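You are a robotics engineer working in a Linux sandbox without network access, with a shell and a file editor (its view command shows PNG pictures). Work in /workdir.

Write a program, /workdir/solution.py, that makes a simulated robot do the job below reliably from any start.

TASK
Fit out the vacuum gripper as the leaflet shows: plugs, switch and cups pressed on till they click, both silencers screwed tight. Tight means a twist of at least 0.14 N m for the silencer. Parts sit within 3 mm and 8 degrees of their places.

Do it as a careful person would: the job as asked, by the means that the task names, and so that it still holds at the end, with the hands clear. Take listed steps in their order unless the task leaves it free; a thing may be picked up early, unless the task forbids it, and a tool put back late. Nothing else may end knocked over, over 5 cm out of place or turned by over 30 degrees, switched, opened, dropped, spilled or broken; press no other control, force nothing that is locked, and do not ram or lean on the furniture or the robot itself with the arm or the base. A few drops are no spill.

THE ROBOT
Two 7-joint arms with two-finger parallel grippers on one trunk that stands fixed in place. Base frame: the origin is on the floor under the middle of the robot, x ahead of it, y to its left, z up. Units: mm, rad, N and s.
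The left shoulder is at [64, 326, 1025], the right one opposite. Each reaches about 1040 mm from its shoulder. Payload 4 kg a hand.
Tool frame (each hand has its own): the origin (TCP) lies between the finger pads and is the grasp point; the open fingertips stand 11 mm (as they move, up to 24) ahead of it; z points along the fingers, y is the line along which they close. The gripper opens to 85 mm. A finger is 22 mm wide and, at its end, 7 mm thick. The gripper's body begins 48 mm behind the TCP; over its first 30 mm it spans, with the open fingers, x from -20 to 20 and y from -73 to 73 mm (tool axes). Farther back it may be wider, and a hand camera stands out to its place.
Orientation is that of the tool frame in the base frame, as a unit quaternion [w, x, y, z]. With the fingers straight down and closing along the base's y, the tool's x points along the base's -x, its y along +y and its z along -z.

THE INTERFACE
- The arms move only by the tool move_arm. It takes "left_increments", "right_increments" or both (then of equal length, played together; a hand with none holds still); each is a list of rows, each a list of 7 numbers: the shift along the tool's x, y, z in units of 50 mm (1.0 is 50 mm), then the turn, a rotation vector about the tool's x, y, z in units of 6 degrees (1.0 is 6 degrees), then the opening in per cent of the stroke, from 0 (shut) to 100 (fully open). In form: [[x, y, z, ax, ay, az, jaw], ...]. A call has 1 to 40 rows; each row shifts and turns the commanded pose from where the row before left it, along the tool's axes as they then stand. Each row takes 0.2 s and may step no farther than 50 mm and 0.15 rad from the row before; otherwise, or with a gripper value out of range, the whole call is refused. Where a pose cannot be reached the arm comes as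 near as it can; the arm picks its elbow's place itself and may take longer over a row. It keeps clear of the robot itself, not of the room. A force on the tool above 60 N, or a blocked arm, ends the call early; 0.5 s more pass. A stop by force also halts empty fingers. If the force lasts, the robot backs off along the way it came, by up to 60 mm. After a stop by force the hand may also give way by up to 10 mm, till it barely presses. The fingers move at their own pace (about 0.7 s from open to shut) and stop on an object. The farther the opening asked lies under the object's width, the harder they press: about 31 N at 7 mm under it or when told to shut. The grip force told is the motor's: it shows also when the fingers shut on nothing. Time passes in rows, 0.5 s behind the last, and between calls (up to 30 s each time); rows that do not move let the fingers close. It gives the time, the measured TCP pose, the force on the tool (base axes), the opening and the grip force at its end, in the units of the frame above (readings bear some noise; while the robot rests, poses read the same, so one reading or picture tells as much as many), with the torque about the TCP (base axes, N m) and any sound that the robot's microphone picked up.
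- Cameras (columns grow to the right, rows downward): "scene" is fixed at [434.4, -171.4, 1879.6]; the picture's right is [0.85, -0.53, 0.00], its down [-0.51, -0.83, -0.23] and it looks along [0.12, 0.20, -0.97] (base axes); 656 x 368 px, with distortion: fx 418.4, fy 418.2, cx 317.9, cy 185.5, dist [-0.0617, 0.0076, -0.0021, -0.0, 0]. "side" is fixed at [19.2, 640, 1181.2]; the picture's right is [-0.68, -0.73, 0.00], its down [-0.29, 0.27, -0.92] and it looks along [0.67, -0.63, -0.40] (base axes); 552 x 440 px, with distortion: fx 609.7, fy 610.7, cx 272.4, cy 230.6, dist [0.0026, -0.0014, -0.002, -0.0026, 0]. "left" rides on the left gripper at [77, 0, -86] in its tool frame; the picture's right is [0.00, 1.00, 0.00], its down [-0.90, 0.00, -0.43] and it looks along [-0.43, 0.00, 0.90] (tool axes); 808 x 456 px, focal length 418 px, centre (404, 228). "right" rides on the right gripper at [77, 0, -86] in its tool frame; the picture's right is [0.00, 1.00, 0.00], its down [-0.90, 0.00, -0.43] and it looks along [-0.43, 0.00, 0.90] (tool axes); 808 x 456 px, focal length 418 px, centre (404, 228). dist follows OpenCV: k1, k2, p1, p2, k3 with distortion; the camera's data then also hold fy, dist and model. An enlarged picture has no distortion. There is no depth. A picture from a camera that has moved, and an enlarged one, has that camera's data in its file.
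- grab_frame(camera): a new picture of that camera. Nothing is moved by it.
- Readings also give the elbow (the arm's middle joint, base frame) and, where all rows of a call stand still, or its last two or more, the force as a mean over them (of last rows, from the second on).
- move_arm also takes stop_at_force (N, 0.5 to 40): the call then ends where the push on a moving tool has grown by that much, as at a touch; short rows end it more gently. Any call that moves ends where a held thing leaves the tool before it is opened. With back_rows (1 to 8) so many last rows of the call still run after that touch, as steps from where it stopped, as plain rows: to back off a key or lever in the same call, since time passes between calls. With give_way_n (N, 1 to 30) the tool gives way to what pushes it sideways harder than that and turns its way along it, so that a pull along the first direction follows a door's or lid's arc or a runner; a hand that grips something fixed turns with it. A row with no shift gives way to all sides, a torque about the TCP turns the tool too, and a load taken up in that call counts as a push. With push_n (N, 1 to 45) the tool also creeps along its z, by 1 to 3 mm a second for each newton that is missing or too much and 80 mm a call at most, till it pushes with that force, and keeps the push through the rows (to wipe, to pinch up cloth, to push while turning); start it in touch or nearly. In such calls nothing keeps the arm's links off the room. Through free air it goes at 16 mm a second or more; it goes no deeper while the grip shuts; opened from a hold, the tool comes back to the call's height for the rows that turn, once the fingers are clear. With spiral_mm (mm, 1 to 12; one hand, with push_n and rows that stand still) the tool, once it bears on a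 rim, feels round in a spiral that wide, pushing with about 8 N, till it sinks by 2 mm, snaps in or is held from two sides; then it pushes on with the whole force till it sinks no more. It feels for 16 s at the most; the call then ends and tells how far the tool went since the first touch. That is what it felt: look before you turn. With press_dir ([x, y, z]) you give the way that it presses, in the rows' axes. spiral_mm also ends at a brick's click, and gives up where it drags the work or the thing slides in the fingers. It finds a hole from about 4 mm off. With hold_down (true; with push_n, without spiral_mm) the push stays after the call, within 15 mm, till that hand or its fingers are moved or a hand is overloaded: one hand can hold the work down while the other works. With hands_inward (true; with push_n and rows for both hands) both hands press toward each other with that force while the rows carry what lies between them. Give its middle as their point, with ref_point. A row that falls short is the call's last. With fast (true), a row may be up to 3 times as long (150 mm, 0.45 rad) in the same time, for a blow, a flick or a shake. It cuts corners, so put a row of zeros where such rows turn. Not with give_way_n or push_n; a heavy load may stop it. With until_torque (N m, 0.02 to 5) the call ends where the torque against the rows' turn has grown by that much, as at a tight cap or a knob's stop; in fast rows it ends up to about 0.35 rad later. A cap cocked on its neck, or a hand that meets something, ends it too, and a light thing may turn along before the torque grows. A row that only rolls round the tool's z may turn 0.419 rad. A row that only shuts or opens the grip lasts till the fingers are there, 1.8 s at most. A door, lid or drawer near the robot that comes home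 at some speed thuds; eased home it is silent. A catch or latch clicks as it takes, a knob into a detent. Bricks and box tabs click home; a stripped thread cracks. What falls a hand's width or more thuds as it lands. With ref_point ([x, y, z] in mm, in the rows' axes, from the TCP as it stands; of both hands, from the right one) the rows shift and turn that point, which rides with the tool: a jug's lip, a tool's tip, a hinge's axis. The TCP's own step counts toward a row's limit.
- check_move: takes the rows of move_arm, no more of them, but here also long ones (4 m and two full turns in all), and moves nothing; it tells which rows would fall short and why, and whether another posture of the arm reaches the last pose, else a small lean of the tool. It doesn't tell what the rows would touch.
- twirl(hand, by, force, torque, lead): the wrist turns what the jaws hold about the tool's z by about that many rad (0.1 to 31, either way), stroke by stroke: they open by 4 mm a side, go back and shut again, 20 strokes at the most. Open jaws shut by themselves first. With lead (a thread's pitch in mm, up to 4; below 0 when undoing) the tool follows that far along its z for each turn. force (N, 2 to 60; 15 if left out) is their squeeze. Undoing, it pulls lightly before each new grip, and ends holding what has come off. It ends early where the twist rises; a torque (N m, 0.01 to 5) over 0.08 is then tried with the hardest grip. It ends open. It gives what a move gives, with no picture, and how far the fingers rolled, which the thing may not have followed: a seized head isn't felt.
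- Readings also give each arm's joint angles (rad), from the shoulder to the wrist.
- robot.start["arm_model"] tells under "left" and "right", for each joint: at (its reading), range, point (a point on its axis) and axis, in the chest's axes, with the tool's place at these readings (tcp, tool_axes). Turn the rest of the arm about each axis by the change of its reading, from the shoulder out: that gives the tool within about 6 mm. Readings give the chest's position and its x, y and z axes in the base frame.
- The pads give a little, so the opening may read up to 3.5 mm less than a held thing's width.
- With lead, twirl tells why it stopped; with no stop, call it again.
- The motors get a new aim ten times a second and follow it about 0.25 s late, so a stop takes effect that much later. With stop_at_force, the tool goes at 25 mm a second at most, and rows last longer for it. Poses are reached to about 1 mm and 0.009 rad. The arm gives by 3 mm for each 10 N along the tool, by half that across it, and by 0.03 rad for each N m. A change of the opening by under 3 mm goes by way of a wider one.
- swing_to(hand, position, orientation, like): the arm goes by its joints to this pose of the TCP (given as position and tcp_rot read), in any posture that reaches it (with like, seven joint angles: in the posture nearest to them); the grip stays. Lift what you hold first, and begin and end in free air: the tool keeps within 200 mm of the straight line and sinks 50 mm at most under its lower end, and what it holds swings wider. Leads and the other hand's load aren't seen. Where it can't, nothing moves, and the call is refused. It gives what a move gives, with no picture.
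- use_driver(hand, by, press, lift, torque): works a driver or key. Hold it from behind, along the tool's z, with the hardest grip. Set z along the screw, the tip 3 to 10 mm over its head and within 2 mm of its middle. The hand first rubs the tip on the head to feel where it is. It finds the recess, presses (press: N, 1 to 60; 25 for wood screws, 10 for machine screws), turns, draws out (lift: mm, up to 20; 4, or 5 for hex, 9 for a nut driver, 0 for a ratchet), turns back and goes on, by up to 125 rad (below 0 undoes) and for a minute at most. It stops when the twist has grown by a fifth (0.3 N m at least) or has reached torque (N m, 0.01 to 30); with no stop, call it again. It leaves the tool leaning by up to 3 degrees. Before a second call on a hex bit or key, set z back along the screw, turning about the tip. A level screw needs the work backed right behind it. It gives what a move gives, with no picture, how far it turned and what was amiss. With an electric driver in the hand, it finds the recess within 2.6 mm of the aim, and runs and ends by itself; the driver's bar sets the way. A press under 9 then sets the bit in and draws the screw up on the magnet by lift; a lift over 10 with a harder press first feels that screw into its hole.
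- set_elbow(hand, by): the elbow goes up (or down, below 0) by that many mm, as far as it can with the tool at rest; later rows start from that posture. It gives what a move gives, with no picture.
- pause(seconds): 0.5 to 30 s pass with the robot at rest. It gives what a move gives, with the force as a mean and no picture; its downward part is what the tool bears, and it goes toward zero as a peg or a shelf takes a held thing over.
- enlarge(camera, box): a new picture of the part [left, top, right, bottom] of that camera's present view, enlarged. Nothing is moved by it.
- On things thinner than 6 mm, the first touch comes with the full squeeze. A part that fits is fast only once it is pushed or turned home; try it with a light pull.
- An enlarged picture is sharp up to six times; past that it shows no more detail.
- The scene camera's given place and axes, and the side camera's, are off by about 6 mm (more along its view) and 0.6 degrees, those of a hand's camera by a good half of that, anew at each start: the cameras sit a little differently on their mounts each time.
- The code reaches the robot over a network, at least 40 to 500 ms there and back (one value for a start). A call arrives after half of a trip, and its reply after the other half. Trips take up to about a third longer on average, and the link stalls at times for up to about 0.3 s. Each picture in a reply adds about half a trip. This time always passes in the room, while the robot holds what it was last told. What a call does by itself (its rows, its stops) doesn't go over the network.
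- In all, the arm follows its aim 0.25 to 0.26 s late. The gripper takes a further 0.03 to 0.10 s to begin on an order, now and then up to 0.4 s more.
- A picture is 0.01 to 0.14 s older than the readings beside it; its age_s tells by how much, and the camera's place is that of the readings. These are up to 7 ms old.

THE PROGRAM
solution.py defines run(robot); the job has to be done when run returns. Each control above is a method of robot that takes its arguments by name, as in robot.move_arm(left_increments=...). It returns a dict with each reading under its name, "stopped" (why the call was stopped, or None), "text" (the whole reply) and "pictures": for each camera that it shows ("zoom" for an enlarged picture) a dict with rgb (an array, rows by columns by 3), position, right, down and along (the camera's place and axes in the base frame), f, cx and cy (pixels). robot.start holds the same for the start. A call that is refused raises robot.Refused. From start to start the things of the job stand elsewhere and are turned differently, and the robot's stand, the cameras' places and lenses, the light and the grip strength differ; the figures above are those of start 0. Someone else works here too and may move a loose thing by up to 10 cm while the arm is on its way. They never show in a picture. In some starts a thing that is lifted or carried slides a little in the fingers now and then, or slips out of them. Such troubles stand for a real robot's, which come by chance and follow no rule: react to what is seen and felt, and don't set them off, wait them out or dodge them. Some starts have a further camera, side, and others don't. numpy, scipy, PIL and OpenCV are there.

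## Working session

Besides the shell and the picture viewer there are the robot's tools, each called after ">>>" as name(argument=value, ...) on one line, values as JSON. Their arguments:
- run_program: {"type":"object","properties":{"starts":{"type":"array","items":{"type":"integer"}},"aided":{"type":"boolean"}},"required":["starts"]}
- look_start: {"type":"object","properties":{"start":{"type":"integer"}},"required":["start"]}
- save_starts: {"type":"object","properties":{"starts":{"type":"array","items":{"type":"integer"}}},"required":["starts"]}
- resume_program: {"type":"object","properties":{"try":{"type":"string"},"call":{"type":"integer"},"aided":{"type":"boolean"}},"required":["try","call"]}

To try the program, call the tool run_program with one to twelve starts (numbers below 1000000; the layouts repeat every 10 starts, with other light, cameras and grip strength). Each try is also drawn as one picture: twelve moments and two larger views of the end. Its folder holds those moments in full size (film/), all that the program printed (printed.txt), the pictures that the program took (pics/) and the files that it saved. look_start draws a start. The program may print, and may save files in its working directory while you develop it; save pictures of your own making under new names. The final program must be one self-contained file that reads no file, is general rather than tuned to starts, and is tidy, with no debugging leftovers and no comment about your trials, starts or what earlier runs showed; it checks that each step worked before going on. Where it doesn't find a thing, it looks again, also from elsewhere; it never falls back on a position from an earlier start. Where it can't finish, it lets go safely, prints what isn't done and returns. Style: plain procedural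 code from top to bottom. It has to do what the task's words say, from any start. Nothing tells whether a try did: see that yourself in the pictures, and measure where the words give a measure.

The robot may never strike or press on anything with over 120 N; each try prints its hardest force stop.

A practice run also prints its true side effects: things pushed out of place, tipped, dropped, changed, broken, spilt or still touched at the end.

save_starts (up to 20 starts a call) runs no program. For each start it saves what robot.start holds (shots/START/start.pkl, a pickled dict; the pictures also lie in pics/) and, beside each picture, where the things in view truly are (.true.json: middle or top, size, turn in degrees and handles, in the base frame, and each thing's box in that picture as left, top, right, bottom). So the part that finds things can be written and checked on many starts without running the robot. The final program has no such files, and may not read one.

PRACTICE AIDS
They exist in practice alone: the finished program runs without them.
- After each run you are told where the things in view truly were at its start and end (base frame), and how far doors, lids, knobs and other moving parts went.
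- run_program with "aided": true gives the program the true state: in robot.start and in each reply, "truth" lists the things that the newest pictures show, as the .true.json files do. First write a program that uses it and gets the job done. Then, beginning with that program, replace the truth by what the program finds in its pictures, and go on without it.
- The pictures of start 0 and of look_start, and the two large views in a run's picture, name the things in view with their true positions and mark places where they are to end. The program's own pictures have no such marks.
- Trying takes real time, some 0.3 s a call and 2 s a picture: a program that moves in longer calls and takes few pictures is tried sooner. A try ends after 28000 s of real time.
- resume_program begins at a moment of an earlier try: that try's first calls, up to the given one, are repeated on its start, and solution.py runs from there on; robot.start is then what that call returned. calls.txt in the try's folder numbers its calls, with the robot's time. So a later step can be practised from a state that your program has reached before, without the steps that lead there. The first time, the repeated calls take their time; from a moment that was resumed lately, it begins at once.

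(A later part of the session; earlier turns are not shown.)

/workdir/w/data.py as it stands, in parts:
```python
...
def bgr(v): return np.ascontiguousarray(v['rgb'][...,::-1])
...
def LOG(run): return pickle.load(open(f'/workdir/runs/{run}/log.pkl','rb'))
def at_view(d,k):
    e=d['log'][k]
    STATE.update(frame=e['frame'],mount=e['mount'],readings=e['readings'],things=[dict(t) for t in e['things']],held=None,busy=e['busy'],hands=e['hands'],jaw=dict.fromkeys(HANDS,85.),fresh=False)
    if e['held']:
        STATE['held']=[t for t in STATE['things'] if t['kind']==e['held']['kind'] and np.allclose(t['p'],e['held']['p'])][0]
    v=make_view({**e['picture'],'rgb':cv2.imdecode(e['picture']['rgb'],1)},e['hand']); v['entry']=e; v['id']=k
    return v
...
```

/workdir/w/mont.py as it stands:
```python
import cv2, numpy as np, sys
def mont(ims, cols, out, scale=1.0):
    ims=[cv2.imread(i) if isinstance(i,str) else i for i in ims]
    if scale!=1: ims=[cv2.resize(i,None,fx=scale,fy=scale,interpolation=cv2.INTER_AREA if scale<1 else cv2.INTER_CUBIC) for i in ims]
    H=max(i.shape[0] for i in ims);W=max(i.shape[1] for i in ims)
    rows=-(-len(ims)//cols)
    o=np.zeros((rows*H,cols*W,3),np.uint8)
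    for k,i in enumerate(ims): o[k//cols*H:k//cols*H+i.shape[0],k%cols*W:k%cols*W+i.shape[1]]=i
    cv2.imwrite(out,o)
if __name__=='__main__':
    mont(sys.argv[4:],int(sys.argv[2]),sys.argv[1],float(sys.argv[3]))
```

```bash
cd /workdir && ls runs | tail -20 && ls runs/012_start7 && grep -n '>>' runs/012_start7/trace.txt | cut -c1-220 | head -120
```

```text
006_start7
007_start7
008_start0
008_start7
009_start7
010_start7
011_start0
011_start1
011_start2
011_start3
011_start4
011_start5
011_start6
011_start7
011_start8
011_start9
012_start2
012_start7
013_start2
015_start2
calls.txt
film
film.png
log.pkl
pics
printed.txt
solution.py
trace.txt
51:>> things 10 views; missing {} lea[  4 206]:0.90 lef[-235  -39]:0.89 rig[235 -40]:0.78 cup[ -21 -125]:0.90 cup[179 112]:0.88 cup[-225 -135]:0.88 cup[  65 -207]:0.86 car[  29 -155]:0.83 plu[325 107]:0.83 car[-144  -32]
67:>> things 17 views; missing {} lea[  3 207]:0.99 lef[-235  -39]:0.90 rig[235 -40]:0.78 cup[179 112]:0.93 cup[-225 -135]:0.93 cup[  66 -207]:0.92 cup[ -21 -125]:0.89 plu[415  96]:0.85 plu[325 107]:0.84 car[  29 -155]:0
68:>> PLAN call 73 plug [ 50. -50.   2.] ('plug', array([325., 107., -50.]), 'right', (0, 0), array([ 0. ,  0. , 41.4]), 'c1.3', 'seat')
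72:>> found True plug [324.2 107.1 -50. ] score 0.83 sight 1.00 TRUE-EST [-0.1 -1.2 -0.3] tilt 0
75:>> found True plug [323.8 106.4 -50.7] score 0.89 sight 1.00 TRUE-EST [ 0.2 -0.6  0.4] tilt 0
84:>> hold score 0.70 d [ 0.1 -0.2  2.2] turn [0.  2.7 0. ] TRUE-EST [-0.1  0.8  1.7] tilt 1
85:>> shift [-0.33  0.1 ] met 0.77
101:>> home True off [ 0.2 -1.3 -2. ] ['snap']
106:>> shift [-0.34  0.05] met 0.84
107:>> rise 0.5 score 0.89 TRUE-EST [ 0.3 -0.3 -0.3] tilt 0
109:>> PLAN call 110 plug [-45.  -2.   2.] ('plug', array([415.,  96., -50.]), 'right', (0, 0), array([ 0. ,  0. , 41.4]), 'c1.3', 'seat')
113:>> found True plug [414.1  96.5 -49.9] score 0.83 sight 1.00 TRUE-EST [-0.2 -1.2 -0.4] tilt 0
116:>> found True plug [413.8  95.9 -50.4] score 0.87 sight 1.00 TRUE-EST [ 0.1 -0.7  0.1] tilt 0
125:>> hold score 0.68 d [1.5 0.1 0.9] turn [ 0.1  2.9 -0. ] TRUE-EST [-0.5  0.2  1.2] tilt 1
126:>> shift [-0.33  0.1 ] met 0.71
142:>> home True off [ 0.7 -1.2 -1.9] ['snap']
147:>> shift [-0.42  0.1 ] met 0.70
148:>> rise 0.5 score 0.82 TRUE-EST [-0.1 -1.  -0.3] tilt 0
150:>> PLAN call 147 switch [-12. -46.   0.] ('switch', array([ 195., -155.,  -49.]), 'right', (2, -10), array([ 4.7,  0. , 41.5]), 'c1.8', 'seat')
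154:>> found True switch [ 193.7 -155.   -49. ] score 0.84 sight 1.00 
157:>> found True switch [ 193.6 -155.4  -49.4] score 0.72 sight 1.00 
165:>> hold score 0.52 d [ 2.1  0.3 -1.6] turn [ 0.2  0.9 -0.2] 
166:>> shift [-0.28  0.33] met 0.79
174:>> home True off [-1.5 -0.6  3.2] ['snap']
178:>> shift [-0.09  0.06] met 0.72
179:>> rise 1.5 score 0.74 
181:>> PLAN call 174 pin [-104.    0.    0.] ('pin', array([-322.,  112.,  -51.]), 'right', (0, 10), array([-5. ,  0. , 47.1]), 'c2.2', 'seat')
185:>> found True pin [-322.2  111.6  -50.6] score 0.69 sight 1.00 TRUE-EST [ 0.6 -0.8  0.3] tilt 0
188:>> found True pin [-321.8  111.5  -50.7] score 0.56 sight 1.00 TRUE-EST [ 0.3 -0.5  0.4] tilt 0
197:>> hold score 0.73 d [-3.   0.6  6.7] turn [ 0.   2.9 -0. ] TRUE-EST [-2.2  1.5  6.4] tilt 0
202:>> hold score 0.74 d [-0.3  0.1 -0. ] turn [-0.1 -0.  -0. ] TRUE-EST [-2.4  2.2  5.9] tilt 2
203:>> shift [-0.21  0.03] met 0.78
217:>> home False off [-0.7  0.9  9.4] []
222:>> hold score 0.73 d [ 0.3 -0.2 -0. ] turn [-0.  -0.1 -0. ] TRUE-EST [-1.6  2.   5.8] tilt 2
223:>> shift [-0.16  0.25] met 0.77
243:>> home True off [ 1.3 -2.4 -6.6] []
247:>> shift [-0.34  0.24] met 0.82
248:>> rise 0.0 score 0.75 TRUE-EST [ 0.2 -0.8 -0.3] tilt 0
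250:>> PLAN call 237 pin [104.   0.   0.] None
263:>> things 6 views; missing {} lef[-235  -40]:0.90 rig[235 -40]:0.79 cup[ -21 -125]:0.89 cup[179 112]:0.89 cup[-225 -135]:0.88 car[  28 -155]:0.79 car[-144  -32]:0.67 cup[  65 -207]:0.65 sle[142 -62]:0.89 sle[-116 -19
264:>> PLAN call 255 pin [104.   0.   0.] ('pin', array([  81., -102.,  -50.]), 'right', (0, 0), array([ 0. ,  0. , 44.5]), 'c1.1', 'seat')
268:>> found True pin [  80.7 -101.5  -50.1] score 0.34 sight 1.00 TRUE-EST [ 0.1 -0.6 -0.2] tilt 0
271:>> found True pin [  80.7 -101.6  -50.1] score 0.66 sight 1.00 TRUE-EST [ 0.2 -0.4 -0.2] tilt 0
280:>> hold score 0.65 d [-0.1  0.   1.9] turn [ 0.  2. -0.] TRUE-EST [-0.2  1.3  2. ] tilt 1
281:>> shift [-0.41 -0.02] met 0.81
291:>> home True off [ 0.8 -0.9 -2. ] []
297:>> shift [-0.31  0.02] met 0.75
298:>> rise -0.5 score 0.65 TRUE-EST [ 0.1 -0.8 -0.3] tilt 0
300:>> PLAN call 287 cartridge [-45.  48.   0.] ('cartridge', array([-144.,  -32.,  -50.]), 'right', (0, 0), array([ 0. ,  0. , 55.5]), 'c1.2', 'seat')
304:>> found True cartridge [-143.8  -31.8  -50.1] score 0.78 sight 1.00 TRUE-EST [-0.1 -0.9 -0.2] tilt 0
307:>> found True cartridge [-144.   -31.9  -50.1] score 0.82 sight 1.00 TRUE-EST [ 0.2 -0.7 -0.2] tilt 0
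316:>> hold score 0.68 d [ 0.3 -0.3  4.4] turn [0.7 1.8 0. ] TRUE-EST [-1.2  0.9  3.5] tilt 1
321:>> hold score 0.77 d [0.2 0.1 0.4] turn [-0.1  0.2  0. ] TRUE-EST [-1.7  1.3  3.4] tilt 1
322:>> shift [-0.28  0.16] met 0.78
352:>> home True off [ 0.9 -1.7 -4.4] []
358:>> shift [-0.49  0.26] met 0.77
359:>> rise 0.5 score 0.69 TRUE-EST [-0.1 -1.5 -0.3] tilt 0
361:>> PLAN call 344 cartridge [15. 48.  0.] ('cartridge', array([  28., -155.,  -50.]), 'right', (0, 0), array([ 0. ,  0. , 55.5]), 'c1.0', 'seat')
365:>> found True cartridge [  28.5 -155.1  -49.6] score 0.80 sight 1.00 TRUE-EST [ 0.1 -0.8 -0.7] tilt 0
368:>> found True cartridge [  28.3 -155.4  -50. ] score 0.88 sight 1.00 TRUE-EST [ 0.3 -0.6 -0.2] tilt 0
378:>> hold score 0.59 d [-0.1 -0.5 -0.4] turn [ 0.6 -0.6 -0. ] TRUE-EST [ 0.6 -1.3 -0.6] tilt 1
379:>> shift [-0.25  0.14] met 0.74
388:>> home True off [ 0.3  0.2 -0.3] []
394:>> shift [-0.46  0.14] met 0.72
395:>> rise -0.5 score 0.64 TRUE-EST [-0.  -0.8 -0.3] tilt 0
397:>> PLAN call 376 silencer [-45.   48.   18.5] ('silencer', array([ 262., -138.,  -50.]), 'right', (0, 0), array([ 0. ,  0. , 43.8]), 'c0.0', 'seat')
401:>> found True silencer [ 262.  -137.2  -49.5] score 0.85 sight 1.00 TRUE-EST [ 0.5 -0.7 -0.8] tilt 0
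404:>> found True silencer [ 262.  -136.9  -49.3] score 0.87 sight 1.00 TRUE-EST [ 0.5 -1.  -1. ] tilt 0
414:>> hold score 0.79 d [ 0.1 -0.3  1.1] turn [0.1 0.9 0. ] TRUE-EST [ 0.7 -0.8 -0.3] tilt 1
415:>> shift [-0.55 -0.06] met 0.70
424:>> home True off [-0.1  0.1  0.6] []
430:>> shift [-0.53 -0.13] met 0.73
431:>> rise 0.5 score 0.82 TRUE-EST [ 0.6 -0.8  0.2] tilt 0
433:>> STROKES call 408 ('right', (0, 0), array([ 0. ,  0. , 43.8]), (3.665191429188092))
438:>> shift [-0.27  0.01] met 0.73
482:>> SCREWED True [-45.    48.    17.62]
483:>> PLAN call 445 silencer [15.  48.  18.5] ('silencer', array([-353., -175.,  -50.]), 'right', (0, 0), array([ 0. ,  0. , 43.8]), 'c0.2', 'seat')
487:>> found True silencer [-353.9 -174.3  -49.8] score 0.85 sight 1.00 TRUE-EST [ 0.6 -1.1 -0.5] tilt 0
490:>> found True silencer [-354.  -173.8  -49.4] score 0.85 sight 1.00 TRUE-EST [ 0.6 -1.6 -0.9] tilt 0
499:>> hold score 0.73 d [ 0.1 -0.1  1.4] turn [0.1 0.4 0. ] TRUE-EST [ 0.8 -0.6 -0.3] tilt 1
500:>> shift [-0.54  0.17] met 0.72
509:>> home True off [0.4 0.3 0.5] []
516:>> shift [-0.21  0.27] met 0.84
517:>> rise 0.5 score 0.85 TRUE-EST [-0.  -0.8  0.2] tilt 0
519:>> STROKES call 477 ('right', (0, 0), array([ 0. ,  0. , 43.8]), (3.665191429188092))
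524:>> shift [ 0.26 -0.29] met 0.80
546:>> SCREWED True [15.   48.   18.12]
547:>> PLAN call 498 sleeve [-100.   52.    0.] ('sleeve', array([-116., -194.,  -50.]), 'right', (0, 0), array([ 0. ,  0. , 30.3]), 'c0.2', 'seat')
551:>> found True sleeve [-116.7 -193.3  -49.9] score 0.81 sight 1.00 TRUE-EST [ 0.1 -1.2 -0.4] tilt 0
554:>> found True sleeve [-116.8 -193.1  -49.2] score 0.64 sight 1.00 TRUE-EST [ 0.2 -1.5 -1.1] tilt 0
564:>> hold score 0.61 d [ 1.1  0.3 -1.9] turn [-0.1 -1.1  0. ] TRUE-EST [ 2.  -2.2 -3.8] tilt 1
565:>> shift [-0.41  0.23] met 0.66
579:>> home False off [-2.3  2.4  3. ] []
584:>> hold score 0.64 d [ 0.5 -0.4 -0.5] turn [ 0.   1.4 -0. ] TRUE-EST [ 2.9 -2.5 -3.7] tilt 0
585:>> shift [-0.31 -0.09] met 0.67
600:>> home False off [-3.1  3.2  3.2] []
605:>> hold score 0.62 d [ 1.4  0.5 -0.6] turn [-0.1  4.1  0. ] TRUE-EST [ 2.1 -2.1 -3.8] tilt 6
610:>> hold score 0.68 d [-0.  -0.   0.5] turn [-0.1  0.5  0. ] TRUE-EST [ 2.5 -2.2 -3.7] tilt 2
611:>> shift [-0.4   0.18] met 0.62
623:>> home False off [-2.5  2.6  3.2] []
628:>> hold score 0.67 d [-0.2  0.1 -0.2] turn [-0.1  0.   0. ] TRUE-EST [ 2.2 -2.8 -3.2] tilt 0
629:>> shift [0.18 0.03] met 0.63
645:>> home False off [-2.9  2.7  3.3] []
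651:>> hold score 0.68 d [ 0.  -0.5 -0.2] turn [ 0.1 -0.2 -0. ] TRUE-EST [ 0.8 -3.4 -3.5] tilt 1
656:>> PLAN call 598 sleeve [-100.   52.    0.] ('sleeve', array([ -0., 140., -50.]), 'right', (0, 0), array([ 0. ,  0. , 30.3]), 'c0.2', 'seat')
660:>> found True sleeve [  0.7 137.9 -49.9] score 0.83 sight 1.00 TRUE-EST [ 0.9 -0.9 -0.4] tilt 0
663:>> found True sleeve [  0.3 138.1 -49.7] score 0.58 sight 1.00 TRUE-EST [ 1.3 -1.1 -0.6] tilt 0
672:>> hold score 0.62 d [ 1.   0.  -2.9] turn [-0.1 -0.7  0. ] TRUE-EST [ 2.2 -2.8 -4. ] tilt 0
677:>> hold score 0.61 d [-0.1  0.1  0.5] turn [0.  0.1 0. ] TRUE-EST [ 2.1 -2.8 -3.7] tilt 1
678:>> shift [-0.54  0.13] met 0.71
695:>> home False off [-2.   2.3  3.4] []
700:>> hold score 0.62 d [ 0.1  0.  -0. ] turn [-0.1  0.2 -0. ] TRUE-EST [ 2.6 -2.7 -3.5] tilt 1
701:>> shift [-0.44  0.07] met 0.64
716:>> home False off [-2.3  2.2  3.7] []
721:>> hold score 0.61 d [ 0.3 -0.1 -0.3] turn [ 0.   0.2 -0. ] TRUE-EST [ 2.7 -2.7 -3.6] tilt 0
722:>> shift [-0.68  0.28] met 0.67
736:>> home False off [-2.   2.4  3.6] []
741:>> hold score 0.65 d [-0.  -0.1  0.3] turn [ 0.1  0.  -0. ] TRUE-EST [ 2.4 -2.7 -3.7] tilt 0
742:>> shift [-0.69  0.14] met 0.67
756:>> home False off [-2.1  2.7  3.5] []
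```

```bash
cd /workdir && cat w/exp.py | head -60; cat w/data.py
```

```text
def _run(robot):
    STATE.update(robot=robot, readings=dict(robot.start), sounds=[], things=[], doubts=[], busy=None, held=None, hands=[], aim={}, frame={}, jaw=dict(left=85,right=0), mount=dict.fromkeys(HANDS, np.zeros(6)))
    set_frame('right', np.array([720.5418282675558, -34.58604647980788, 790.3665535673365]), np.array([[-4.934785697781864e-06, 0.9999999999878239, 0.0], [-0.999999999987824, -4.934785697782274e-06, 0.0], [0.0, 0.0, 1.0]]))
    h='right'
    def T(x,y,z,yaw,lean): return np.array([x,y,z],float), tool_axes(np.radians(yaw),np.radians(lean))
    home=tool_pose(h)
    for g in [(53.4,-48,128.5,30,-20),(53.4,-48,160,30,-20),(53.4,-48,128.5,15,-20),(53.4,-48,128.5,30,-15),(53.4,-48,128.5,0,-20),(53.4,-48,128.5,30,-20)]:
        p,R=T(*g); ok=swing(h,p,R); print(g,joints(h,p,R),ok)
        if ok: print(' back',swing(h,*home))
    p,R=T(53.4,-48,128.5,30,-20)
    a,B=tool_pose(h)
    r=robot.check_move(right_increments=[row(h,B.T@(p-a),rotvec(B.T@R))]); print(r['text'][:400])
    print('by rows', move(h,p,R), tool_pose(h)[0], reading(h,'joint angles'), reading('left','position'), reading('left','elbow'))
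import sys; sys.path.insert(0,'/workdir/w')
import sol
from sol import *
import pickle,time,os
from mont import mont
np.set_printoptions(precision=2, suppress=True, linewidth=200)
def load(run, frame=None, mount=None, which=None):
    d=pickle.load(open(f'/workdir/runs/{run}/log.pkl','rb'))
    STATE.update(frame=frame or d['frame'], mount=mount or d['mount'], things=[], held=None, busy=None, jaw=dict.fromkeys(HANDS,85.))
    views=[]
    for k,e in enumerate(d['log']):
        if which is not None and k not in which: views.append(None); continue
        STATE['readings']=e['readings']
        v=make_view({**e['picture'],'rgb':cv2.imdecode(e['picture']['rgb'],1)},e['hand']); v['entry']=e; v['id']=k
        if not e['hand']: place_camera(v,STATE['frame']['right'],np.zeros(6))
        views.append(v)
    return d,views
def bgr(v): return np.ascontiguousarray(v['rgb'][...,::-1])
def overlay(v,items,scale=1,im=None):
    im=cv2.resize(bgr(v),None,fx=scale,fy=scale,interpolation=cv2.INTER_CUBIC) if im is None else im
    for shape,p,R,*c in items:
        pts,_=whole_outline(v,shape,p,R)
        for q in (project(v,pts@R.T+p)+.5)*scale-.5:
            if abs(q).max()<1e4: cv2.circle(im,tuple(int(round(a)) for a in q),0 if scale<2 else 1,c[0] if c else (0,255,255),-1)
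    return im
def rectify(v,x0,x1,y0,y1,z,s):
    X,Y=np.meshgrid(np.arange(x0,x1,1/s),np.arange(y1,y0,-1/s))
    return cv2.remap(bgr(v),project(v,np.dstack([X,Y,np.full_like(X,z)])).astype(np.float32),None,cv2.INTER_CUBIC)
def load11(i):
    fr,mo=pickle.load(open('/workdir/w/cal011.pkl','rb'))[i]
    if i not in (0,2,3): fr['left']=fr['right']
    return load(f'011_start{i}',fr,mo)
def grid(im,x0,x1,y0,y1,s,step):
    for x in range(int(np.ceil(x0/step))*step,int(x1),step):
        cv2.line(im,(int((x-x0)*s),0),(int((x-x0)*s),8),(0,0,255),1); cv2.putText(im,str(x),(int((x-x0)*s)+2,18),0,.35,(0,0,255))
    for y in range(int(np.ceil(y0/step))*step,int(y1),step):
        cv2.line(im,(0,int((y1-y)*s)),(8,int((y1-y)*s)),(0,0,255),1); cv2.putText(im,str(y),(10,int((y1-y)*s)+4),0,.35,(0,0,255))
    return im
def ray(v,px): return unit(v['C']@np.r_[(np.array(px)-v['centre'])/v['f'],1])
def tri(lines):
    A=sum(np.eye(3)-np.outer(d,d) for c,d in lines); b=sum((np.eye(3)-np.outer(d,d))@c for c,d in lines)
    P=np.linalg.solve(A,b); return P,max(np.linalg.norm(np.cross(P-c,d)) for c,d in lines)
NAMES={'plug':'plug','switch':'switch','pin':'pin','cartridge':'cartridge','silencer':'silencer','sleeve':'sleeve','cup':'cup'}
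def truth(d,which=None):
    o,A=STATE['frame']['right']; out=[]
    for e in (d['log'] if which is None else [d['log'][k] for k in which]):
        for t in e['readings'].get('truth',[]):
            k=[n for n in NAMES if n in t['name']]
            if not k or 'centre' not in t: continue
            c=A.T@(np.array(t['centre'])-o)
            if not any(u['kind']==k[0] and np.linalg.norm(u['c']-c)<5 for u in out): out.append(dict(kind=k[0],c=c,tilt=t.get('tilt'),foot=t['foot_top_z'][0]-790,yaw=t['yaw']))
    return out
def LOG(run): return pickle.load(open(f'/workdir/runs/{run}/log.pkl','rb'))
def at_view(d,k):
    e=d['log'][k]
    STATE.update(frame=e['frame'],mount=e['mount'],readings=e['readings'],things=[dict(t) for t in e['things']],held=None,busy=e['busy'],hands=e['hands'],jaw=dict.fromkeys(HANDS,85.),fresh=False)
    if e['held']:
        STATE['held']=[t for t in STATE['things'] if t['kind']==e['held']['kind'] and np.allclose(t['p'],e['held']['p'])][0]
    v=make_view({**e['picture'],'rgb':cv2.imdecode(e['picture']['rgb'],1)},e['hand']); v['entry']=e; v['id']=k
    return v
def crop(im,v,P,half,scale=1):
    c=((project(v,P[None])[0]+.5)*scale).astype(int); h=int(half*scale)
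    im=cv2.copyMakeBorder(im,h,h,h,h,cv2.BORDER_CONSTANT); c=np.clip(c,0,[im.shape[1]-2*h,im.shape[0]-2*h])
    return im[c[1]:c[1]+2*h,c[0]:c[0]+2*h]
def first_holds(d):
    return [k for k,e in enumerate(d['log']) if e['held'] and not d['log'][k-1]['held']]
```

```bash
cd /workdir && sed -n 68,110p runs/012_start7/trace.txt | cut -c1-230; sed -n 150,180p runs/012_start7/trace.txt | cut -c1-200; sed -n 433,483p runs/012_start7/trace.txt | cut -c1-200
```

```text
>> PLAN call 73 plug [ 50. -50.   2.] ('plug', array([325., 107., -50.]), 'right', (0, 0), array([ 0. ,  0. , 41.4]), 'c1.3', 'seat')
  #74 t263.7 mo r [-154.4 -178.8  128.6] y96 l28 op 28.0  F [-0.3 -0.   0.2] T [0.01 0.01 0.  ]  
  #75 t269.7 sw r [324.4 107.3 126.4] y75 l0 op 28.0  dq [-0.01  0.   -0.02 -0.    0.02  0.   -0.01]  
  view 23 call 77
>> found True plug [324.2 107.1 -50. ] score 0.83 sight 1.00 TRUE-EST [-0.1 -1.2 -0.3] tilt 0
  #78 t277.9 mo r [321.  107.9   9.8] y75 l-0 op 28.0  F [ 0.2 -0.2  1.3] T [-0.    0.01  0.  ] {'stop_at_force': 8} 
  view 24 call 80
>> found True plug [323.8 106.4 -50.7] score 0.89 sight 1.00 TRUE-EST [ 0.2 -0.6  0.4] tilt 0
  #81 t281.5 mo r [322.2 107.1   8.9] y75 l-0 op 28.0  F [-0.3 -0.6  0.1] T [0.03 0.   0.  ] {'stop_at_force': 8} 
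  #82 t282.8 mo r [323.6 106.7   9.6] y75 l-1 op 28.0  F [-0.4 -0.4 -0.8] T [ 0.01 -0.02 -0.02]  
  #83 t285.0 mo r [325.  106.4  -8.4] y75 l-1 op 28.0  F [-0.6  0.6 -0.8] T [-0.01  0.02 -0.03] {'stop_at_force': 8} 
  #84 t286.3 mo r [325.  106.4  -8.1] y75 l-1 op 16.1  F [-0.4  0.4  0.6] T [ 0.02 -0.01 -0.04]  
  #85 t289.2 mo r [323.4 106.6 125.8] y75 l-0 op 16.1  F [-0.4 -0.4 -0.5] T [-0.04 -0.   -0.01]  
  #86 t291.9 sw r [ 50.6 -50.4 126.8] y105 l-0 op 16.1  dq [-0.01  0.   -0.   -0.   -0.    0.    0.01]  
  #87 t295.4 mo r [ 51.3 -50.1  67.4] y105 l0 op 16.1  F [ 0.1  0.  -0.5] T [ 0.01 -0.01  0.01] {'stop_at_force': 5} 
  view 25 call 89
>> hold score 0.70 d [ 0.1 -0.2  2.2] turn [0.  2.7 0. ] TRUE-EST [-0.1  0.8  1.7] tilt 1
>> shift [-0.33  0.1 ] met 0.77
  #90 t299.7 mo r [ 50.5 -48.4  59.6] y105 l-3 op 16.1  F [-0.2  0.9  0.5] T [-0.01 -0.03  0.  ] {'stop_at_force': 5} 
  #91 t301.1 mo r [ 49.1 -47.3  59.8] y105 l-3 op 16.1  F [0.7 0.  0.7] T [-0.01 -0.02 -0.01]  
  #92 t302.4 mo r [ 48.7 -48.4  59.9] y105 l-2 op 16.1  F [ 0.1 -0.4 -0.3] T [ 0.01  0.   -0.01]  
  #93 t303.7 mo r [ 49.  -48.4  59.7] y105 l-2 op 16.1  F [-0.5  0.4 -0.7] T [0.03 0.01 0.  ]  
  #94 t305.1 mo r [ 48.9 -48.4  59.7] y105 l-3 op 16.1  F [ 1.2 -0.1 -0.4] T [-0.    0.03 -0.02]  
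  #95 t307.2 mo r [ 49.1 -47.9  54.4] y105 l-3 op 16.1  F [0.6 0.6 0.2] T [ 0.01 -0.04 -0.04] {'stop_at_force': 4} {'stopped': 'row 6 (right hand): TOUCH'}
  #96 t308.5 mo r [ 49.1 -47.7  54.3] y105 l-3 op 16.1  F [ 1.9 -1.3  3.6] T [-0.08 -0.02 -0.02]  
  #97 t309.8 mo r [ 49.2 -47.9  54.1] y105 l-3 op 16.1  F [ 2.1 -2.5  4.3] T [-0.09 -0.04  0.02]  
  #98 t311.2 mo r [ 49.5 -48.2  50.7] y105 l-3 op 16.1  F [-0.2 -1.2 -0.7] T [-0.04 -0.02 -0.02]  
  #99 t312.5 mo r [ 49.3 -48.3  50.1] y105 l-3 op 16.1  F [ 0.1 -0.8 -0.4] T [-0.04 -0.03  0.05]  
  #100 t313.9 mo r [ 49.5 -48.8  47.8] y105 l-3 op 16.1  F [ 0.4 -0.1  1.1] T [-0.04  0.03 -0.01]  
  #101 t315.2 mo r [ 49.  -48.6  46.9] y105 l-3 op 16.1  F [ 3.1 -1.1  1.2] T [-0.07 -0.06 -0.01]  
  #102 t316.5 mo r [ 49.4 -48.5  45.7] y105 l-3 op 16.1  F [ 0.9 -1.6  1.1] T [-0.08 -0.06  0.01]  
  #103 t318.0 mo r [ 49.1 -48.5  44.7] y105 l-3 op 16.1  F [ 1.7 -1.8  0.2] T [-0.04 -0.06 -0.01]  
  #104 t319.3 mo r [ 49.4 -49.3  43.6] y105 l-3 op 16.1  F [ 1.6 -2.3  3.1] T [ 0.03  0.   -0.04]  {'heard': 'snap'}
>> home True off [ 0.2 -1.3 -2. ] ['snap']
  #105 t320.6 mo r [ 49.4 -49.3  43.7] y105 l-3 op 16.1  F [ 0.8 -1.3  0.5] T [ 0.04 -0.04  0.02]  
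  #106 t322.0 mo r [ 49.4 -49.1  43.8] y105 l-3 op 28.2  F [-0.6  0.4  0.1] T [0.   0.   0.04]  
  #107 t323.9 mo r [ 48.5 -47.8  76.4] y105 l-3 op 28.2  F [ 0.4 -0.5  0.3] T [0.02 0.02 0.  ]  
  view 26 call 109
>> shift [-0.34  0.05] met 0.84
>> rise 0.5 score 0.89 TRUE-EST [ 0.3 -0.3 -0.3] tilt 0
  #110 t328.1 mo r [ 49.7 -51.  127.5] y105 l-0 op 28.2  F [-0.1  0.1  0.3] T [-0.01  0.03  0.  ]  
>> PLAN call 110 plug [-45.  -2.   2.] ('plug', array([415.,  96., -50.]), 'right', (0, 0), array([ 0. ,  0. , 41.4]), 'c1.3', 'seat')
  #111 t331.0 mo r [ 49.6 -50.9 127.3] y105 l-0 op 28.2  F [-0.4  0.3 -0.1] T [ 0.02 -0.01  0.  ]  
>> PLAN call 147 switch [-12. -46.   0.] ('switch', array([ 195., -155.,  -49.]), 'right', (2, -10), array([ 4.7,  0. , 41.5]), 'c1.8', 'seat')
  #148 t396.2 mo r [-44.5  -1.8 126.4] y120 l0 op 40.6  F [-0.1  0.5  0.9] T [ 0.01 -0.02 -0.01]  
  #149 t398.9 sw r [ 193.3 -153.4  126.9] y108 l-9 op 40.6  dq [ 0.   -0.    0.02  0.   -0.01 -0.    0.01]  
  view 31 call 151
>> found True switch [ 193.7 -155.   -49. ] score 0.84 sight 1.00 
  #152 t407.0 mo r [ 192.8 -153.6   16.8] y108 l-10 op 40.6  F [-0.   0.3  0.3] T [-0.04 -0.    0.  ] {'stop_at_force': 8} 
  view 32 call 154
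>> found True switch [ 193.6 -155.4  -49.4] score 0.72 sight 1.00 
  #155 t410.6 mo r [ 192.8 -154.    17.3] y108 l-9 op 40.6  F [ 0.5  0.1 -0.9] T [-0.05 -0.01 -0.01] {'stop_at_force': 8} 
  #156 t413.2 mo r [ 193.1 -153.9   -7.4] y108 l-9 op 40.6  F [0.5 0.1 0.5] T [-0.01  0.03  0.  ] {'stop_at_force': 8} 
  #157 t414.5 mo r [ 193.  -153.6   -7.3] y108 l-9 op 27.8  F [-0.1  1.2  0.1] T [ 0.04  0.01 -0.01]  
  #158 t417.4 mo r [ 190.8 -153.2  126.8] y108 l-10 op 27.8  F [-0.1  0.1 -0.7] T [-0.04 -0.01  0.01]  
  #159 t420.6 sw r [-15.  -46.1 126.4] y180 l-10 op 27.8  dq [-0.01  0.   -0.   -0.    0.    0.   -0.  ]  
  #160 t424.2 mo r [-13.9 -45.7  65.9] y180 l-10 op 27.8  F [ 1.3  0.  -0.3] T [0.   0.   0.01] {'stop_at_force': 5} 
  view 33 call 162
>> hold score 0.52 d [ 2.1  0.3 -1.6] turn [ 0.2  0.9 -0.2] 
>> shift [-0.28  0.33] met 0.79
  #163 t428.9 mo r [-13.  -45.7  54.9] y180 l-11 op 27.8  F [ 0.3 -0.4  1.6] T [0.01 0.05 0.02] {'stop_at_force': 5} 
  #164 t430.2 mo r [-12.5 -47.   55.1] y180 l-11 op 27.8  F [0.6 0.4 0.4] T [-0.03 -0.01  0.02]  
  #165 t431.5 mo r [-14.6 -46.5  53.8] y180 l-11 op 27.8  F [-0.4 -0.2  0.4] T [ 0.02  0.04 -0.01]  
  #166 t432.9 mo r [-14.1 -46.   54.4] y180 l-11 op 27.8  F [-2.2 -1.1  1.2] T [-0.05  0.06 -0.04]  
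  #167 t434.2 mo r [-13.9 -45.9  54.4] y180 l-11 op 27.8  F [-2.2 -2.1  1.8] T [-0.05  0.11 -0.03]  
  #168 t435.7 mo r [-13.6 -46.   54.5] y-180 l-10 op 27.8  F [-2.6 -0.2  0.3] T [-0.08  0.11  0.02] {'stop_at_force': 4} {'stopped': 'row 3 (right hand): TOUCH'}
  #169 t440.3 mo r [-14.7 -46.8  43.6] y180 l-10 op 27.8  F [-0.9  0.8  0.3] T [ 0.05  0.04 -0.05] {'push_n': 10, 'spiral_mm': 3} {'stopped': 'row 2 (right hand): it sank and bears again, or is held f
>> home True off [-1.5 -0.6  3.2] ['snap']
  #170 t441.6 mo r [-14.6 -46.9  43.5] y180 l-10 op 39.6  F [ 0.4 -0.6 -0.6] T [-0.01 -0.05 -0.02]  
  #171 t443.6 mo r [-13.4 -45.7  70.3] y180 l-10 op 39.6  F [ 0.4 -0.4  0.1] T [-0.    0.01  0.  ]  
  view 34 call 173
>> shift [-0.09  0.06] met 0.72
>> rise 1.5 score 0.74 
  #174 t447.8 mo r [-13.6 -47.2 127.3] y180 l-10 op 39.6  F [-1.   0.7 -0.5] T [-0.01  0.03  0.01]  
>> STROKES call 408 ('right', (0, 0), array([ 0. ,  0. , 43.8]), (3.665191429188092))
  #409 t932.7 mo r [-45.   47.7 128.5] y120 l-0 op 38.9  F [-0.1  0.8 -0.8] T [-0.01 -0.04 -0.03]  
  #410 t938.9 sw r [-44.5  48.2 109. ] y-140 l0 op 38.9  dq [-0.01 -0.   -0.01  0.    0.01 -0.   -0.  ]  
  #411 t940.9 mo r [-46.4  47.9  86.6] y-140 l0 op 38.9  F [ 0.4  0.1 -0.1] T [-0.02  0.02  0.  ] {'stop_at_force': 8} 
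  view 64 call 413
>> shift [-0.27  0.01] met 0.73
  #414 t945.5 mo r [-45.   48.1  61.8] y-140 l0 op 38.9  F [ 0.3  0.4 -0.7] T [-0.01 -0.01 -0.04] {'stop_at_force': 10} 
  #415 t947.1 mo r [-44.6  47.9  62.3] y-140 l-0 op 29.3  F [ 1.3 -1.2  1.1] T [-0.05 -0.04  0.02]  
  #416 t948.6 mo r [-44.6  47.9  62.3] y-140 l-0 op 29.3  F [ 2.  -2.7  0.5] T [-0.11 -0.02  0.02]  
     twist -1.445
  #417 t950.4 mo r [-44.5  47.6  62.2] y-163 l-0 op 29.3  F [ 0.6 -0.2  0. ] T [ 0.04 -0.01 -0.01] {'until_torque': 0.1} 
  #418 t951.9 mo r [-44.5  47.6  62.2] y-163 l-0 op 29.3  F [ 0.6 -0.7  0.8] T [ 0.03  0.   -0.07]  
     twist -0.389
  #419 t953.7 mo r [-44.4  47.4  62.1] y174 l0 op 29.3  F [ 0.1 -0.5 -0.7] T [ 0.01 -0.02  0.  ] {'until_torque': 0.1} 
  #420 t955.2 mo r [-44.4  47.4  62.1] y174 l0 op 29.3  F [ 0.1 -0.1 -0.4] T [ 0.01  0.   -0.03]  
     twist -0.062
  #421 t957.0 mo r [-44.6  47.2  62. ] y151 l-0 op 29.3  F [ 1.5 -3.2  1. ] T [0.06 0.01 0.05] {'until_torque': 0.1} 
  #422 t958.5 mo r [-44.6  47.2  62. ] y151 l-0 op 29.3  F [ 1.6 -2.3  0.4] T [0.02 0.05 0.  ]  
     twist -0.150
  #423 t960.2 mo r [-44.8  47.   62. ] y128 l-0 op 29.3  F [ 0.4 -2.9 -0.3] T [ 0.13 -0.01  0.01] {'until_torque': 0.1} 
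  #424 t961.8 mo r [-44.8  47.   62. ] y128 l-0 op 29.3  F [ 0.7 -2.8  0.1] T [ 0.04 -0.01  0.04]  
     twist -0.699
  #425 t963.5 mo r [-44.9  46.9  61.9] y105 l-0 op 29.3  F [ 1.1 -3.3  0.9] T [-0.16 -0.05  0.02] {'until_torque': 0.1} 
  #426 t965.0 mo r [-44.9  46.9  61.9] y105 l-0 op 29.3  F [ 0.6 -3.3 -0.6] T [-0.17  0.03  0.01]  
     twist -0.545
  #427 t966.8 mo r [-45.1  47.   61.8] y83 l-0 op 29.3  F [-0.9 -3.5 -0.5] T [-0.02 -0.02 -0.04] {'until_torque': 0.1} 
  #428 t968.3 mo r [-45.1  47.   61.8] y83 l-0 op 29.3  F [-0.1 -3.5  0.4] T [-0.04  0.01  0.01]  
     twist -0.603
  #429 t970.1 mo r [-45.3  47.   61.7] y60 l-0 op 29.3  F [-1.2 -2.2  0.5] T [0.   0.   0.03] {'until_torque': 0.1} 
  #430 t971.6 mo r [-45.3  47.   61.7] y60 l-0 op 29.3  F [-0.4 -2.7 -0.4] T [-0.02  0.02  0.04]  
     twist -0.228
  #431 t973.4 mo r [-45.4  47.   61.8] y37 l-0 op 29.3  F [-0.5 -2.9 -0.6] T [0.06 0.28 0.03] {'until_torque': 0.1} 
  #432 t974.9 mo r [-45.4  47.   61.8] y37 l-0 op 29.3  F [-1.  -3.8 -0.8] T [0.02 0.12 0.02]  
     twist -0.544
  #433 t976.6 mo r [-45.5  47.2  61.7] y14 l-0 op 29.3  F [-1.  -4.9 -0.3] T [0.03 0.01 0.05] {'until_torque': 0.1} 
  #434 t978.2 mo r [-45.5  47.2  61.7] y14 l-0 op 29.3  F [-1.  -3.8 -0.4] T [ 0.01 -0.01  0.  ]  
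     twist -0.084
  #435 t979.6 mo r [-45.5  47.2  61.7] y10 l-0 op 29.3  F [-0.6 -3.5  0.3] T [-0.02 -0.01  0.01] {'until_torque': 0.1} 
  #436 t980.9 mo r [-44.6  48.6  62.6] y10 l-0 op 38.9  F [ 0.2 -0.4 -0.6] T [0.04 0.01 0.  ]  
  #437 t987.4 mo r [-45.7  48.1  61.4] y-140 l-0 op 38.9  F [ 0.   0.  -1.3] T [ 0.01  0.01 -0.01]  
  #438 t988.8 mo r [-45.8  48.1  61.4] y-140 l-0 op 38.9  F [0.2 1.2 0.4] T [ 0.01  0.01 -0.04] {'stop_at_force': 10} 
  #439 t990.1 mo r [-44.4  47.4  61.5] y-140 l-0 op 38.9  F [-0.1  0.2  0.2] T [ 0.01 -0.04 -0.03]  
  #440 t991.5 mo r [-45.7  47.9  61.6] y-140 l-0 op 38.9  F [-0.6  0.1  0.2] T [ 0.03 -0.01  0.03]  
  #441 t992.8 mo r [-45.   47.3  61.4] y-140 l0 op 29.2  F [ 1.8 -2.8  1.1] T [-0.03 -0.04  0.04]  
  #442 t994.3 mo r [-45.   47.3  61.4] y-140 l0 op 29.2  F [ 2.1 -2.5  0.8] T [-0.05 -0.05  0.03]  
     twist 0.923
  #443 t996.1 mo r [-45.   48.5  61.6] y-140 l0 op 38.7  F [-0.6 -0.5  0.2] T [-0.01  0.01 -0.02]  
  #444 t997.2 mo r [-45.   48.6  61.7] y-140 l0 op 38.7  F [-0.6 -0.4  0.7] T [ 0.02  0.04 -0.01]  
  #445 t999.2 mo r [-45.4  47.9 109.1] y-140 l0 op 38.7  F [-0.1 -0.1  1.2] T [ 0.01 -0.01  0.  ]  
>> SCREWED True [-45.    48.    17.62]
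>> PLAN call 445 silencer [15.  48.  18.5] ('silencer', array([-353., -175.,  -50.]), 'right', (0, 0), array([ 0. ,  0. , 43.8]), 'c0.2', 'seat')
```

```bash
cd /workdir/w && cat > s1.py <<'E'
from data import *
d=LOG('012_start7')
ims=[]
for k in (31,32,33,34):
    v=at_view(d,k); ims.append(bgr(v))
cv2.imwrite('o.png',np.vstack([np.hstack(ims[:2]),np.hstack(ims[2:])]))
print([i.shape for i in ims])
E
python3 s1.py
```

```text
[(456, 808, 3), (456, 808, 3), (456, 808, 3), (456, 808, 3)]
```

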